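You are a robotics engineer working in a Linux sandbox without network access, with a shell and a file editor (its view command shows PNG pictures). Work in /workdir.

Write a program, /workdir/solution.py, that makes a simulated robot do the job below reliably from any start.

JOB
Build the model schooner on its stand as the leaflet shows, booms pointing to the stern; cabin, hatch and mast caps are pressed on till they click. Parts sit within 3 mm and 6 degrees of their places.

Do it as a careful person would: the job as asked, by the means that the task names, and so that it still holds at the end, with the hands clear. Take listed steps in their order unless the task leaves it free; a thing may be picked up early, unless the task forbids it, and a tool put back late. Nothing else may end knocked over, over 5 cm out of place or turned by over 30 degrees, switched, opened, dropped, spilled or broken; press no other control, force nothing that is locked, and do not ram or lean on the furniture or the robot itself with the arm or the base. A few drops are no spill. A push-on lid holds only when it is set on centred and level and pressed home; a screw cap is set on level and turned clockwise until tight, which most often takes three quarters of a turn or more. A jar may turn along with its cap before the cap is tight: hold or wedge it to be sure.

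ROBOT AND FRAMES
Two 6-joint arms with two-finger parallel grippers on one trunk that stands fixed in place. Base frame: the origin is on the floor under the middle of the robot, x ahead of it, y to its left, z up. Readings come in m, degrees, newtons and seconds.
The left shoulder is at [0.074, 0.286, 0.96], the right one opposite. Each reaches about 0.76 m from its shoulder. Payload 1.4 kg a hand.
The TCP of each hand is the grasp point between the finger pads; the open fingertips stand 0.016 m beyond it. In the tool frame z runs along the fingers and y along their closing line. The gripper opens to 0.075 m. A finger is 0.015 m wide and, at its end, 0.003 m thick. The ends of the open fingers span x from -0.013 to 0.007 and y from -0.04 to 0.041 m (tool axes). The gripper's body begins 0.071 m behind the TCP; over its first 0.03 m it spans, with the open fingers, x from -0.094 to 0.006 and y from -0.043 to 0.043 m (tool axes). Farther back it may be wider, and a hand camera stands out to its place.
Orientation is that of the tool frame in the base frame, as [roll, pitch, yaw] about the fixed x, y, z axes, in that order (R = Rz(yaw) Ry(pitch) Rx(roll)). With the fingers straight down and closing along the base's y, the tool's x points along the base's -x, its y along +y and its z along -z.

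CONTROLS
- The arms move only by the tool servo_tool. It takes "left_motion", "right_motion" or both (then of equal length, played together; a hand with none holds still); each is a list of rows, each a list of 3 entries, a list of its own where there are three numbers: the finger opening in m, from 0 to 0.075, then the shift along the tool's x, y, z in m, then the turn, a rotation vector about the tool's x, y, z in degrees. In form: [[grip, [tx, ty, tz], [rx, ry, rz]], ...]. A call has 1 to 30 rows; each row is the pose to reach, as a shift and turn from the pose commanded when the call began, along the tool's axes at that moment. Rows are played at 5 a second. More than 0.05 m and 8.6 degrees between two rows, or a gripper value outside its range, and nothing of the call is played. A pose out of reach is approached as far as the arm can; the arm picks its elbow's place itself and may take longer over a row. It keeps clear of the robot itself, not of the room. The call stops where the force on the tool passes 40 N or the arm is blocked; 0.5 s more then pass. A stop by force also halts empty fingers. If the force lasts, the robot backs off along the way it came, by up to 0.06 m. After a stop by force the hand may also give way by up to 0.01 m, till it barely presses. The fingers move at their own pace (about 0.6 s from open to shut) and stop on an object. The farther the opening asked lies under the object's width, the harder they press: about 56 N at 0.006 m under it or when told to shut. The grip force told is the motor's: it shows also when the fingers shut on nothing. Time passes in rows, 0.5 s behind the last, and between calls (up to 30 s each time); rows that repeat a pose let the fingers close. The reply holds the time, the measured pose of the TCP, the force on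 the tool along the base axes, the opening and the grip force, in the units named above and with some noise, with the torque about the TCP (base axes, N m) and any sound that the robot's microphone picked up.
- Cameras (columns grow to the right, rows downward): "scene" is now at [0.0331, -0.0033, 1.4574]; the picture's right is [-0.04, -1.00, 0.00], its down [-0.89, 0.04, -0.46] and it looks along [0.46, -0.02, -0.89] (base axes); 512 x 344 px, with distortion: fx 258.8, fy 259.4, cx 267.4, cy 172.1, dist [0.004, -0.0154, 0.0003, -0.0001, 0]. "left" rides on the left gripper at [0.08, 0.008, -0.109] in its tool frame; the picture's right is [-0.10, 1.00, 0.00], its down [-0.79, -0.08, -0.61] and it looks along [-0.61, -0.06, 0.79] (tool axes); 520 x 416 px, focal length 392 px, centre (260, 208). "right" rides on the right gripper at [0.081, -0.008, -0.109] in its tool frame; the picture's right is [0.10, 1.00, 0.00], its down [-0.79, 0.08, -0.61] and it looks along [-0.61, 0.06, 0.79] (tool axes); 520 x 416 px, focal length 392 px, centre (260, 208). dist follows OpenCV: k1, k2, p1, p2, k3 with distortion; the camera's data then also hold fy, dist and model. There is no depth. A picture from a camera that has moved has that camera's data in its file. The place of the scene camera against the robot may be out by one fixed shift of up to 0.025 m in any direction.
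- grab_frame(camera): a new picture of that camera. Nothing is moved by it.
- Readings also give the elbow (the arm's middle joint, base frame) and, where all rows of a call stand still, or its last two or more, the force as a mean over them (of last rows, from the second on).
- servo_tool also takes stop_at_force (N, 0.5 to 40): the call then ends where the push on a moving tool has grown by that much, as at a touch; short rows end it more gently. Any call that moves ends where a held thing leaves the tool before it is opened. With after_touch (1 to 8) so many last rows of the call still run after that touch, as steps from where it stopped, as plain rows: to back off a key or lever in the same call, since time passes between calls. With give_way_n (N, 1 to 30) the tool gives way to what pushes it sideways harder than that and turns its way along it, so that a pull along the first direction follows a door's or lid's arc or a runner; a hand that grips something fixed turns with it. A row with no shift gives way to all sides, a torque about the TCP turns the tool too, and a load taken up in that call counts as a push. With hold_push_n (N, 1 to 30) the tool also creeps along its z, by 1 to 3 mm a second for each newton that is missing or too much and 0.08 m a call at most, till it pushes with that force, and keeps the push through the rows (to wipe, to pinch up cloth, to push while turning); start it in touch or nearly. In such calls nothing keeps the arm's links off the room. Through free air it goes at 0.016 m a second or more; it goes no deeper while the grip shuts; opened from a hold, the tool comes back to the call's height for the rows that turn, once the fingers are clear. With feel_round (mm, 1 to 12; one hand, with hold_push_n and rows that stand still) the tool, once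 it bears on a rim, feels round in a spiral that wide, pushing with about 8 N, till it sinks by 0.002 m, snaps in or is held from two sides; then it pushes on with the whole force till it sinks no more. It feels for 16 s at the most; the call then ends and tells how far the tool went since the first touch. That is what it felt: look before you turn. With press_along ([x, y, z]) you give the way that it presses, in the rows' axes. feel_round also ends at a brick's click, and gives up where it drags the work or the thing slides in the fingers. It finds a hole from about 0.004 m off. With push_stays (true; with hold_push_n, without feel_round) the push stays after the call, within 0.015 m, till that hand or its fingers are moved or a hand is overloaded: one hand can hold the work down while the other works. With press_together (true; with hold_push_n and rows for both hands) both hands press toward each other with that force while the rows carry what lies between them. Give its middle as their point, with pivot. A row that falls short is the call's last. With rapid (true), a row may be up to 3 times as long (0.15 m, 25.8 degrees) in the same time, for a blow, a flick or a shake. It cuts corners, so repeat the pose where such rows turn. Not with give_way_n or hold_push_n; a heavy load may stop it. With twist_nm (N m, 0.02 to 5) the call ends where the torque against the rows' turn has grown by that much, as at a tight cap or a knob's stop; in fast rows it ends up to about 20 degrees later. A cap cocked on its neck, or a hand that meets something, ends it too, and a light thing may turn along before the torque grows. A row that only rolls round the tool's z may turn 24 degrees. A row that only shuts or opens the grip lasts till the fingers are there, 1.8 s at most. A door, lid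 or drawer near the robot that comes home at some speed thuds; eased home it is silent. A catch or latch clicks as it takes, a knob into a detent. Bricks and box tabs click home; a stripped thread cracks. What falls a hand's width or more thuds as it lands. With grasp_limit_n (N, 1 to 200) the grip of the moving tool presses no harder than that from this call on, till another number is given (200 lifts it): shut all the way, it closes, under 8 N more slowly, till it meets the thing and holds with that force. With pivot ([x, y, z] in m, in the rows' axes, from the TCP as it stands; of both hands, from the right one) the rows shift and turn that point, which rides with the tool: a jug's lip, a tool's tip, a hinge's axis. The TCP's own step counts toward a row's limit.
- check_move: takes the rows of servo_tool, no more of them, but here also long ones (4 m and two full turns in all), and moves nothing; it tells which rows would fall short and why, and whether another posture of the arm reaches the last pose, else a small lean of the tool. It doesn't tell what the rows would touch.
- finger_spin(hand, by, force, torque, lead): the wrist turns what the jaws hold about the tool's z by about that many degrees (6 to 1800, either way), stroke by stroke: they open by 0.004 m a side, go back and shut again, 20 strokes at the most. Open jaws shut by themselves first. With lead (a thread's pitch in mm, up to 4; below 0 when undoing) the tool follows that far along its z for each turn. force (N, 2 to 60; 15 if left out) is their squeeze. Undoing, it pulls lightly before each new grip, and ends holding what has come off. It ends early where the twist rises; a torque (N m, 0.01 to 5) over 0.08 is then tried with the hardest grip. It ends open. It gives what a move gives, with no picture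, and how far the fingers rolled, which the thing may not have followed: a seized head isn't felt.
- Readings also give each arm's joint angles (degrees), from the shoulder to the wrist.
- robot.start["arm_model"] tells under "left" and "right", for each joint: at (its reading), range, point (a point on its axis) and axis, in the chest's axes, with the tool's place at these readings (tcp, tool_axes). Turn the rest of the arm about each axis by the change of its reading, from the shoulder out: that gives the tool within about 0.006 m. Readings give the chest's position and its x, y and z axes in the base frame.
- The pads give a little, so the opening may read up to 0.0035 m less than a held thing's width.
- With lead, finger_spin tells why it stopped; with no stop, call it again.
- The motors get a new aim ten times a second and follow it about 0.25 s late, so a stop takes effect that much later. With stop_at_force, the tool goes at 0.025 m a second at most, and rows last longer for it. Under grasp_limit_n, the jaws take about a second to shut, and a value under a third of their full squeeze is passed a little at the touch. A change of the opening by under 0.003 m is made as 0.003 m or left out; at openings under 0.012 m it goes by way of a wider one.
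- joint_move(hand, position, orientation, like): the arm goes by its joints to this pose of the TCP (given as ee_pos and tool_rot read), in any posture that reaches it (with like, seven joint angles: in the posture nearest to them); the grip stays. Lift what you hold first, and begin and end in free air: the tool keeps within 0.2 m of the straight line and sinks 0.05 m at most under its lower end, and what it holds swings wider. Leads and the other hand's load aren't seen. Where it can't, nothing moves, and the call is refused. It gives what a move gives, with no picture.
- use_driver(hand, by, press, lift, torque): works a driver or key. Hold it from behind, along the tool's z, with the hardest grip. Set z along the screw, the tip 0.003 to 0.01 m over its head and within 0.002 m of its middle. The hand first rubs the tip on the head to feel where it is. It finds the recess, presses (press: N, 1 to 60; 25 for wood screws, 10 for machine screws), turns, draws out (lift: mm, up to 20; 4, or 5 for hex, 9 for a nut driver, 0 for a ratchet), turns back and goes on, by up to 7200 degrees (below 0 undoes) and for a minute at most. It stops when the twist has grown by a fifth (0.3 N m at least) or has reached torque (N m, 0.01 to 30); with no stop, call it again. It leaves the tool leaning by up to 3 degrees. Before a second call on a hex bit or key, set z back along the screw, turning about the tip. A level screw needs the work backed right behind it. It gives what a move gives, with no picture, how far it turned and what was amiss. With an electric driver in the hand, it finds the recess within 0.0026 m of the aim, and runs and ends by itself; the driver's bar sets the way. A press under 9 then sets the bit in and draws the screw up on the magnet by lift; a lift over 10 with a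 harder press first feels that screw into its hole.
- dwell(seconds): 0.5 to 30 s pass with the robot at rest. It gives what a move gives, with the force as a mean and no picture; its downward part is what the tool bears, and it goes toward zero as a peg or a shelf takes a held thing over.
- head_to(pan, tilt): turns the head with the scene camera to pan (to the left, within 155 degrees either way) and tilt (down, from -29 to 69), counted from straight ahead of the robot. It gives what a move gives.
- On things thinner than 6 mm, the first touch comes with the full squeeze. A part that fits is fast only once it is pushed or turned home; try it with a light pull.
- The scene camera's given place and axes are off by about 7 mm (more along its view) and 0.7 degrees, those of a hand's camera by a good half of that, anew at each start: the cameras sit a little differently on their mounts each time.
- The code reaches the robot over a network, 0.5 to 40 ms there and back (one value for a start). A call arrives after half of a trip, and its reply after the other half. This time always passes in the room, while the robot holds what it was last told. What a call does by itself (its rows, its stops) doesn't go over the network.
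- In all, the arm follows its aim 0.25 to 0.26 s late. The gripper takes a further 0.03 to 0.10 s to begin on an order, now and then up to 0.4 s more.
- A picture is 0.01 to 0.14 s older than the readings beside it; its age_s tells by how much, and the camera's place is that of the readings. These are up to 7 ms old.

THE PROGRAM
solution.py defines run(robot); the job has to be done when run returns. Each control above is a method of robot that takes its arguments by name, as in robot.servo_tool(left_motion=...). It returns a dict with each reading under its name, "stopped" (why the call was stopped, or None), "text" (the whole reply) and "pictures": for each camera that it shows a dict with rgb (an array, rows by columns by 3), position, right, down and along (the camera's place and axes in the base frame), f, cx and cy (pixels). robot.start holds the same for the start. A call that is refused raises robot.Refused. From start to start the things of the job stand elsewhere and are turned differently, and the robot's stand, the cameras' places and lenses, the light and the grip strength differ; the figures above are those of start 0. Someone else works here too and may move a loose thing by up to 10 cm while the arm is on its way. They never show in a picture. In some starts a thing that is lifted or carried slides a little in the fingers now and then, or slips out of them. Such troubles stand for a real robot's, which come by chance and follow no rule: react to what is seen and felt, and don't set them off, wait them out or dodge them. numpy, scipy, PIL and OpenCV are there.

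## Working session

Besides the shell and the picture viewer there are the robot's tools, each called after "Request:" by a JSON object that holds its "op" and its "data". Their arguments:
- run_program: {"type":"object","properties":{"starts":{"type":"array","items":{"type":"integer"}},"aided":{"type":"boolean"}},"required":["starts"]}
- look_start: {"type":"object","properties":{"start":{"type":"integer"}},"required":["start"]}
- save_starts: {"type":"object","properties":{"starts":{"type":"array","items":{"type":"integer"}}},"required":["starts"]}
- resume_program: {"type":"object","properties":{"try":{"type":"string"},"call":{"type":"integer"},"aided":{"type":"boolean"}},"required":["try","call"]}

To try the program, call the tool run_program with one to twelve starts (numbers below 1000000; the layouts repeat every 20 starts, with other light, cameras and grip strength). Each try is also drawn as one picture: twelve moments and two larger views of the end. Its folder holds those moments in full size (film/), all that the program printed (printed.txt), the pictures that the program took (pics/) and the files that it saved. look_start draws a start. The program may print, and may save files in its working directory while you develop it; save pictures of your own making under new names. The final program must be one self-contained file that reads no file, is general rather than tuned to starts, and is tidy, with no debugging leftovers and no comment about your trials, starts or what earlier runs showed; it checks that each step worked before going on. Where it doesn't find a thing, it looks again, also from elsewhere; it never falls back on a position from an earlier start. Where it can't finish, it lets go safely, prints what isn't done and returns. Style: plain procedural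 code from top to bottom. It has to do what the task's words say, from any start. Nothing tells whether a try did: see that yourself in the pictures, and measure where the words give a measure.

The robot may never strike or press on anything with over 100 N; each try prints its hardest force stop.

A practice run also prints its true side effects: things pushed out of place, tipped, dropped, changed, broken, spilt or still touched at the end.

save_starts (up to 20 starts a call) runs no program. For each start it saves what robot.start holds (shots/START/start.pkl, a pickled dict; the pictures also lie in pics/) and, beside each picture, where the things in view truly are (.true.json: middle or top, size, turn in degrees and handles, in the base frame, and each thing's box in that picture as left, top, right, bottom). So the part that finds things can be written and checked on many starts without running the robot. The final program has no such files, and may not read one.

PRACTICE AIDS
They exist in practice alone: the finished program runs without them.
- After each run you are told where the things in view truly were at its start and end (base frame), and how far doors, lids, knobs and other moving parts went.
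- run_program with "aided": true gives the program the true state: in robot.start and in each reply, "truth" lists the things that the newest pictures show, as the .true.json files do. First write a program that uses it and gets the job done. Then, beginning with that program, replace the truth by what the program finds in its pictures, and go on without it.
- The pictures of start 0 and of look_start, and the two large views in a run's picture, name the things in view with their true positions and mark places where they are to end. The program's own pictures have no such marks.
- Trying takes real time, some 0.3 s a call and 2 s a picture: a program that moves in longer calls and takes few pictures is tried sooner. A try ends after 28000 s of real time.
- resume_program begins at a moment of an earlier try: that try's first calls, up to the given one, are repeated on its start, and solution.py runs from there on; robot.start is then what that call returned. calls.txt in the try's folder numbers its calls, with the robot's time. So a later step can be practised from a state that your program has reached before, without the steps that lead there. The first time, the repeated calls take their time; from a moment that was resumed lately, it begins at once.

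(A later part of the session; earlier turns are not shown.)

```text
truly, at the start (base frame, m): model stand middle [0.574, 0.119, 0.794], turned -47.0 degrees; black keel middle [0.291, 0.109, 0.746], turned -87.0 degrees; red hull plank middle [0.369, -0.006, 0.746], turned -87.0 degrees; white hull plank middle [0.733, 0.371, 0.746], turned -97.0 degrees; yellow hull plank middle [0.499, 0.414, 0.746], turned 88.0 degrees; blue hull plank middle [0.413, 0.316, 0.746], turned -89.0 degrees; model deck middle [0.321, 0.426, 0.745], turned 87.0 degrees; model helm middle [0.49, -0.131, 0.747], turned -42.0 degrees; model cask middle [0.484, -0.489, 0.753], turned 70.0 degrees; model cask middle [0.377, -0.087, 0.765], turned 30.0 degrees; model bowsprit middle [0.461, -0.048, 0.746], turned 139.0 degrees; jib sail middle [0.579, -0.393, 0.815], turned -89.0 degrees; model mast middle [0.578, -0.257, 0.817], turned -89.0 degrees; model mast middle [0.579, -0.312, 0.817], turned -89.0 degrees; large gaff sail middle [0.537, -0.286, 0.817], turned -100.0 degrees; small gaff sail middle [0.515, -0.39, 0.813], turned -89.0 degrees
truly, at the end (base frame, m): model stand middle [0.47, 0.011, 0.794], turned -89.0 degrees; black keel middle [0.47, 0.016, 0.774], turned -89.0 degrees; white hull plank middle [0.471, 0.009, 0.798], turned -89.0 degrees; yellow hull plank middle [0.47, 0.007, 0.81], turned -89.0 degrees; blue hull plank middle [0.47, 0.005, 0.822], turned -89.0 degrees; model deck middle [0.47, 0.005, 0.833], turned -90.0 degrees; model helm middle [0.48, 0.117, 0.854], turned -176.0 degrees; model cask middle [0.484, -0.489, 0.753], turned 70.0 degrees; model cask middle [0.33, 0.191, 0.747], turned -48.0 degrees; model bowsprit middle [0.382, -0.3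, 0.77], turned 142.0 degrees; jib sail middle [0.579, -0.393, 0.815], turned -89.0 degrees; model mast middle [0.578, -0.257, 0.817], turned -89.0 degrees; large gaff sail middle [0.537, -0.286, 0.817], turned -100.0 degrees; small gaff sail middle [0.515, -0.39, 0.813], turned -89.0 degrees; model cabin middle [0.47, 0.077, 0.848], turned -90.0 degrees; cargo hatch middle [0.471, 0.005, 0.845], turned 91.0 degrees
-7  1]
1894   seen [-0.3 -1.   7.6]
1897   run in 0.6 5.7
1899   run in 1.6 5.1
1899   slipped helm 0.58 0.74 [-0.8  0.2  2.4  0.8 -7.2  0.6]
1899   slipped helm 0.66 0.76 [ 2.7  0.2 -5.2 -1.7  3.2 -1.3]
1899   #335 right helm 0.50/0.74/38 s4 deck 0.65/0.93/43 s0 n7 bad yellow err [14 -7  0]
1899   #336 left helm 0.50/0.76/63 s3 deck 0.65/0.76/71 s2 n7 err [14 -7  0]
1899   seen [0.9 1.2 5.4]
1903   peck 0 0 [-5.1  2.8  0.6]
LIMIT
END clock 1903.4 pics 336 calls 1017 real 4300 cpu 349 fitted 6
.........................................................................................................................................................................................................................................................................................................................................................................................................................................................................................................................................................................................................................................................................................................................................................................................................................................................................................................................................................................................................................................................................................................................................................................................................................................................................................................................................................................................................................................................................................................................................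.......................................................................................................................................................................................................................................................................................................................................................................................................................................................................................................................................

start 154: the program ran to its end; ended at 1900 s after 1011 calls; force stops 0; side effects: ms wheel is still touched; picture: runs/015_start154/film.png
truly, at the start (base frame, m): model stand middle [0.54, 0.117, 0.794], turned 25.0 degrees; black keel middle [0.238, -0.056, 0.746], turned 79.0 degrees; red hull plank middle [0.335, -0.006, 0.746], turned -93.0 degrees; white hull plank middle [0.614, 0.344, 0.746], turned -68.0 degrees; yellow hull plank middle [0.443, 0.397, 0.746], turned -92.0 degrees; blue hull plank middle [0.35, 0.322, 0.746], turned -93.0 degrees; model deck middle [0.265, 0.327, 0.745], turned -96.0 degrees; model helm middle [0.307, -0.161, 0.747], turned 28.0 degrees; model cask middle [0.272, -0.422, 0.747], turned 148.0 degrees; model cask middle [0.615, -0.125, 0.753], turned -165.0 degrees; model bowsprit middle [0.566, -0.083, 0.746], turned 96.0 degrees; jib sail middle [0.491, -0.362, 0.815], turned -93.0 degrees; model mast middle [0.498, -0.226, 0.817], turned -93.0 degrees; large gaff sail middle [0.45, -0.25, 0.817], turned -72.0 degrees; small gaff sail middle [0.427, -0.355, 0.813], turned -93.0 degrees; model cabin middle [0.32, -0.274, 0.773], turned -128.0 degrees
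truly, at the end (base frame, m): model stand middle [0.413, 0.026, 0.794], turned -90.0 degrees; black keel middle [0.413, 0.031, 0.774], turned -90.0 degrees; red hull plank middle [0.413, 0.027, 0.786], turned -90.0 degrees; white hull plank middle [0.414, 0.024, 0.798], turned -90.0 degrees; yellow hull plank middle [0.413, 0.022, 0.811], turned -91.0 degrees; blue hull plank middle [0.414, 0.021, 0.823], turned -90.0 degrees; model deck middle [0.414, 0.02, 0.834], turned -90.0 degrees; model helm middle [0.414, 0.138, 0.853], turned -90.0 degrees; model cask middle [0.272, -0.422, 0.747], turned 148.0 degrees; model cask middle [0.615, -0.125, 0.753], turned -165.0 degrees; model bowsprit middle [0.566, -0.083, 0.746], turned 96.0 degrees; model cabin middle [0.413, 0.092, 0.848], turned -90.0 degrees; cargo hatch middle [0.413, 0.02, 0.845], turned -90.0 degrees; mast cap middle [0.261, -0.305, 0.771], turned -42.0 degrees; leaflet middle [0.763, -0.044, 0.873], turned -95.0 degrees
06 s7 n9 err [ 5 -4  1]
1890   #356 left helm 0.49/0.72/43 s1 deck 0.46/0.76/96 s6 n12 bad red pl err [ 5 -4  1]
1890   seen [-0.1  2.2  3.5]
1894   run in 0.5 6.3
1894   #357 right helm 0.47/0.65/50 s1 deck 0.68/0.95/107 s2 n9 err [ 6 -3  1]
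1894   #358 left helm 0.49/0.69/43 s0 deck 0.45/0.74/93 s4 n12 bad red pl err [ 6 -3  1]
1894   seen [-0.6  0.1  6.4]
1898   peck 6 0 [-1.1  1.3 -0.2]
1900   peck 6 2.5 [-1.2  1.3 -0.6]
LIMIT
END clock 1900.4 pics 358 calls 1012 real 5503 cpu 399 fitted 6
................................................................................................................................................................................................................................................................................................................................................................................................................................................................................................................................................................................................................................................................................................................................................................................................................................................................................................................................................................................................................................................................................................................................................................................................................................................................................................................................................................................................................................................................................................................................................................................................................................................................................................................................................................................................................................................................................................................................................................................................................................................................................

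start 156: the program ran to its end; ended at 1901 s after 939 calls; force stops 0; side effects: none; picture: runs/015_start156/film.png
truly, at the start (base frame, m): model stand middle [0.5, 0.105, 0.794], turned 82.0 degrees; black keel middle [0.321, 0.092, 0.746], turned -91.0 degrees; red hull plank middle [0.392, 0.007, 0.746], turned -83.0 degrees; white hull plank middle [0.619, 0.39, 0.746], turned -132.0 degrees; yellow hull plank middle [0.469, 0.401, 0.746], turned -88.0 degrees; blue hull plank middle [0.394, 0.348, 0.746], turned -89.0 degrees; model deck middle [0.28, 0.385, 0.745], turned -85.0 degrees; model helm middle [0.611, -0.118, 0.747], turned 166.0 degrees; model cask middle [0.386, -0.45, 0.747], turned 65.0 degrees; model cask middle [0.584, -0.044, 0.753], turned -9.0 degrees; model bowsprit middle [0.674, -0.275, 0.746], turned -4.0 degrees; model mast middle [0.555, -0.203, 0.817], turned -89.0 degrees; model mast middle [0.556, -0.258, 0.817], turned -89.0 degrees; large gaff sail middle [0.514, -0.235, 0.817], turned -95.0 degrees; small gaff sail middle [0.492, -0.336, 0.813], turned -89.0 degrees; model cabin middle [0.341, -0.226, 0.773], turned 82.0 degrees
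truly, at the end (base frame, m): model stand middle [0.474, 0.11, 0.794], turned -77.0 degrees; black keel middle [0.473, 0.115, 0.774], turned -77.0 degrees; red hull plank middle [0.473, 0.111, 0.786], turned -77.0 degrees; white hull plank middle [0.474, 0.107, 0.798], turned -77.0 degrees; yellow hull plank middle [0.474, 0.106, 0.81], turned -77.0 degrees; blue hull plank middle [0.475, 0.104, 0.822], turned -77.0 degrees; model deck middle [0.475, 0.104, 0.833], turned -76.0 degrees; model helm middle [0.447, 0.217, 0.844], turned -76.0 degrees; model cask middle [0.503, 0.043, 0.842], turned 36.0 degrees; model bowsprit middle [0.663, -0.268, 0.745], turned 10.0 degrees; jib sail middle [0.557, -0.338, 0.815], turned -89.0 degrees; model mast middle [0.555, -0.203, 0.817], turned -89.0 degrees; model mast middle [0.556, -0.258, 0.817], turned -89.0 degrees; large gaff sail middle [0.514, -0.235, 0.817], turned -95.0 degrees; model cabin middle [0.458, 0.174, 0.848], turned 104.0 degrees; cargo hatch middle [0.475, 0.104, 0.845], turned 103.0 degrees
1895   #293 check cask 0.38/0.60/29 s4 deck 0.58/0.93/94 s1 n13 bad white  err [-1 -5  3]
1895   slipped cask 0.74 0.92 [ 0.8  0.3  0.8  1.5 -2.2 -6.5]
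1895   #294 check cask 0.70/0.92/41 s0 deck 0.63/0.96/95 s5 n8 bad yellow blue p err [-1 -5  1]
1895   seat cask [ 0.6  1.   0.2  0.5 -0.3  2.5] true [-0.4 -4.2  1.1] yaw 112 tilt 0
1895 FITTED port cask
1895 cask right legs 1 value 4.9 width 13.7 tilt 8 to [480.1  41.3 837.2]
LIMIT
END clock 1901.5 pics 294 calls 940 real 4284 cpu 357 fitted 8
................................................................................................................................................................................................................................................................................................................................................................................................................................................................................................................................................................................................................................................................................................................................................................................................................................................................................................................................................................................................................................................................................................................................................................................................................................................................................................................................................................................................................................................................................................................................................................................................................................................................................................................................................................................................................................................................................................................................................................................................................................................................................

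start 157: the program ran to its end; ended at 754 s after 322 calls; force stops 0; side effects: none; picture: runs/015_start157/film.png
truly, at the start (base frame, m): model stand middle [0.559, 0.114, 0.794], turned 109.0 degrees; black keel middle [0.308, 0.035, 0.746], turned -84.0 degrees; red hull plank middle [0.424, -0.013, 0.746], turned -87.0 degrees; white hull plank middle [0.687, 0.399, 0.746], turned -70.0 degrees; yellow hull plank middle [0.509, 0.428, 0.746], turned 98.0 degrees; blue hull plank middle [0.408, 0.323, 0.746], turned -88.0 degrees; model deck middle [0.327, 0.345, 0.745], turned -89.0 degrees; model helm middle [0.538, -0.108, 0.747], turned -122.0 degrees; model cask middle [0.345, -0.508, 0.747], turned -1.0 degrees; model cask middle [0.364, -0.124, 0.753], turned -44.0 degrees; model bowsprit middle [0.493, -0.483, 0.746], turned -174.0 degrees; jib sail middle [0.596, -0.38, 0.815], turned -88.0 degrees; model mast middle [0.591, -0.244, 0.817], turned -88.0 degrees; model mast middle [0.593, -0.299, 0.817], turned -88.0 degrees; large gaff sail middle [0.506, -0.276, 0.817], turned -89.0 degrees; small gaff sail middle [0.532, -0.379, 0.813], turned -88.0 degrees
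truly, at the end (base frame, m): model stand middle [0.427, 0.038, 0.794], turned -83.0 degrees; red hull plank middle [0.426, 0.039, 0.786], turned -83.0 degrees; white hull plank middle [0.6, 0.478, 0.746], turned -70.0 degrees; yellow hull plank middle [0.509, 0.428, 0.746], turned 98.0 degrees; blue hull plank middle [0.408, 0.323, 0.746], turned -88.0 degrees; model deck middle [0.327, 0.345, 0.745], turned -89.0 degrees; model helm middle [0.538, -0.108, 0.747], turned -122.0 degrees; model cask middle [0.345, -0.508, 0.747], turned -1.0 degrees; model bowsprit middle [0.493, -0.483, 0.746], turned -174.0 degrees; jib sail middle [0.596, -0.38, 0.815], turned -88.0 degrees; model mast middle [0.591, -0.244, 0.817], turned -88.0 degrees; model mast middle [0.593, -0.299, 0.817], turned -88.0 degrees; large gaff sail middle [0.506, -0.276, 0.817], turned -89.0 degrees; small gaff sail middle [0.532, -0.379, 0.813], turned -88.0 degrees; model cabin middle [0.296, -0.271, 0.757], turned 96.0 degrees; cargo hatch middle [0.317, -0.208, 0.754], turned -87.0 degrees
  1]
 736   touched [1.4 1.2 2.5]
 740   dragged [-22.6  59.   -0.3] [-23.   55.4   0. ]
Trouble: there is no way to move the white plank
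 743 TROUBLE
Giving up: a step has failed again and again
 750   #93 confirm white  0.75/1.11/174 s8 n2 err [14 -8  1]
Not done: white plank, yellow plank, blue plank, deck, cabin, hatch, helm, bowsprit, port cask, starboard cask, main mast, foremast, large gaff, small gaff, jib, main cap, fore cap
END clock 753.9 pics 93 calls 323 real 1449 cpu 159 fitted 2
................................................................................................................................................................................................................................................................................................................................................................................................................................................................................................................................................................................................................................................................................................................................................................................................................................................................................................................................................................................................................................................................................................................................................................................................................................................................................................................................................................................................................................................................................................................................................................................................................................................................................................................................................................................................................................................................................................................................................................................................................................................................................

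start 159: the program ran to its end; ended at 1900 s after 983 calls; force stops 0; side effects: ms main is still touched; picture: runs/015_start159/film.png
truly, at the start (base frame, m): model stand middle [0.502, -0.057, 0.794], turned -38.0 degrees; black keel middle [0.257, -0.05, 0.746], turned -84.0 degrees; red hull plank middle [0.34, -0.051, 0.746], turned 92.0 degrees; white hull plank middle [0.663, 0.341, 0.746], turned 163.0 degrees; yellow hull plank middle [0.474, 0.327, 0.746], turned -93.0 degrees; blue hull plank middle [0.398, 0.343, 0.746], turned -93.0 degrees; model deck middle [0.262, 0.28, 0.745], turned -93.0 degrees; model helm middle [0.443, -0.49, 0.747], turned 115.0 degrees; model cask middle [0.621, -0.267, 0.753], turned -84.0 degrees; model cask middle [0.333, -0.126, 0.765], turned -130.0 degrees; model bowsprit middle [0.277, 0.112, 0.746], turned 136.0 degrees; jib sail middle [0.509, -0.392, 0.815], turned -93.0 degrees; model mast middle [0.515, -0.256, 0.817], turned -93.0 degrees; model mast middle [0.512, -0.311, 0.817], turned -93.0 degrees; large gaff sail middle [0.482, -0.287, 0.817], turned -93.0 degrees; small gaff sail middle [0.444, -0.385, 0.813], turned -93.0 degrees
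truly, at the end (base frame, m): model stand middle [0.439, 0.003, 0.794], turned -96.0 degrees; black keel middle [0.439, 0.009, 0.774], turned -96.0 degrees; red hull plank middle [0.439, 0.005, 0.786], turned -96.0 degrees; white hull plank middle [0.439, 0.001, 0.798], turned -95.0 degrees; yellow hull plank middle [0.439, 0.0, 0.81], turned -95.0 degrees; blue hull plank middle [0.439, -0.002, 0.822], turned -95.0 degrees; model deck middle [0.439, -0.003, 0.833], turned -95.0 degrees; model helm middle [0.449, 0.113, 0.844], turned -95.0 degrees; model cask middle [0.42, -0.068, 0.842], turned -127.0 degrees; model cask middle [0.444, -0.07, 0.842], turned 146.0 degrees; model bowsprit middle [0.426, -0.136, 0.838], turned -94.0 degrees; jib sail middle [0.509, -0.392, 0.815], turned -93.0 degrees; model mast middle [0.442, 0.033, 0.891], turned -18.0 degrees; model mast middle [0.435, -0.043, 0.891], turned -64.0 degrees; large gaff sail middle [0.401, 0.037, 1.026], turned -7.0 degrees; small gaff sail middle [0.444, -0.385, 0.813], turned -93.0 degrees
93   peck 0 0 [ 2.3  2.9 -1.1]
1895   peck 0 2.5 [ 3.7  5.7 -1.5]
1895   slipped stand 0.73 0.84 [ 0.7 -1.2 -0.  -0.   0.  -0.1]
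1895   slipped large gaff 0.77 0.87 [-0.1  0.9 -0.1 -0.7  0.3  0.7]
1895   #329 left large  0.56/0.87/150 s1 mast BAD 0.20/0.50/99 s1 n8 bad mast err [3 3 2]
1895   #330 right large  0.46/0.72/82 s12 mast BAD 0.30/0.27/16 s4 n4 bad mast err [3 3 2]
1895   seen [ 6.   2.  -0.7]
1900   run in 1.4 6.1
LIMIT
END clock 1900.3 pics 330 calls 984 real 4386 cpu 351 fitted 12
................................................................................................................................................................................................................................................................................................................................................................................................................................................................................................................................................................................................................................................................................................................................................................................................................................................................................................................................................................................................................................................................................................................................................................................................................................................................................................................................................................................................................................................................................................................................................................................................................................................................................................................................................................................................................................................................................................................................................................................................................................................................................
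```

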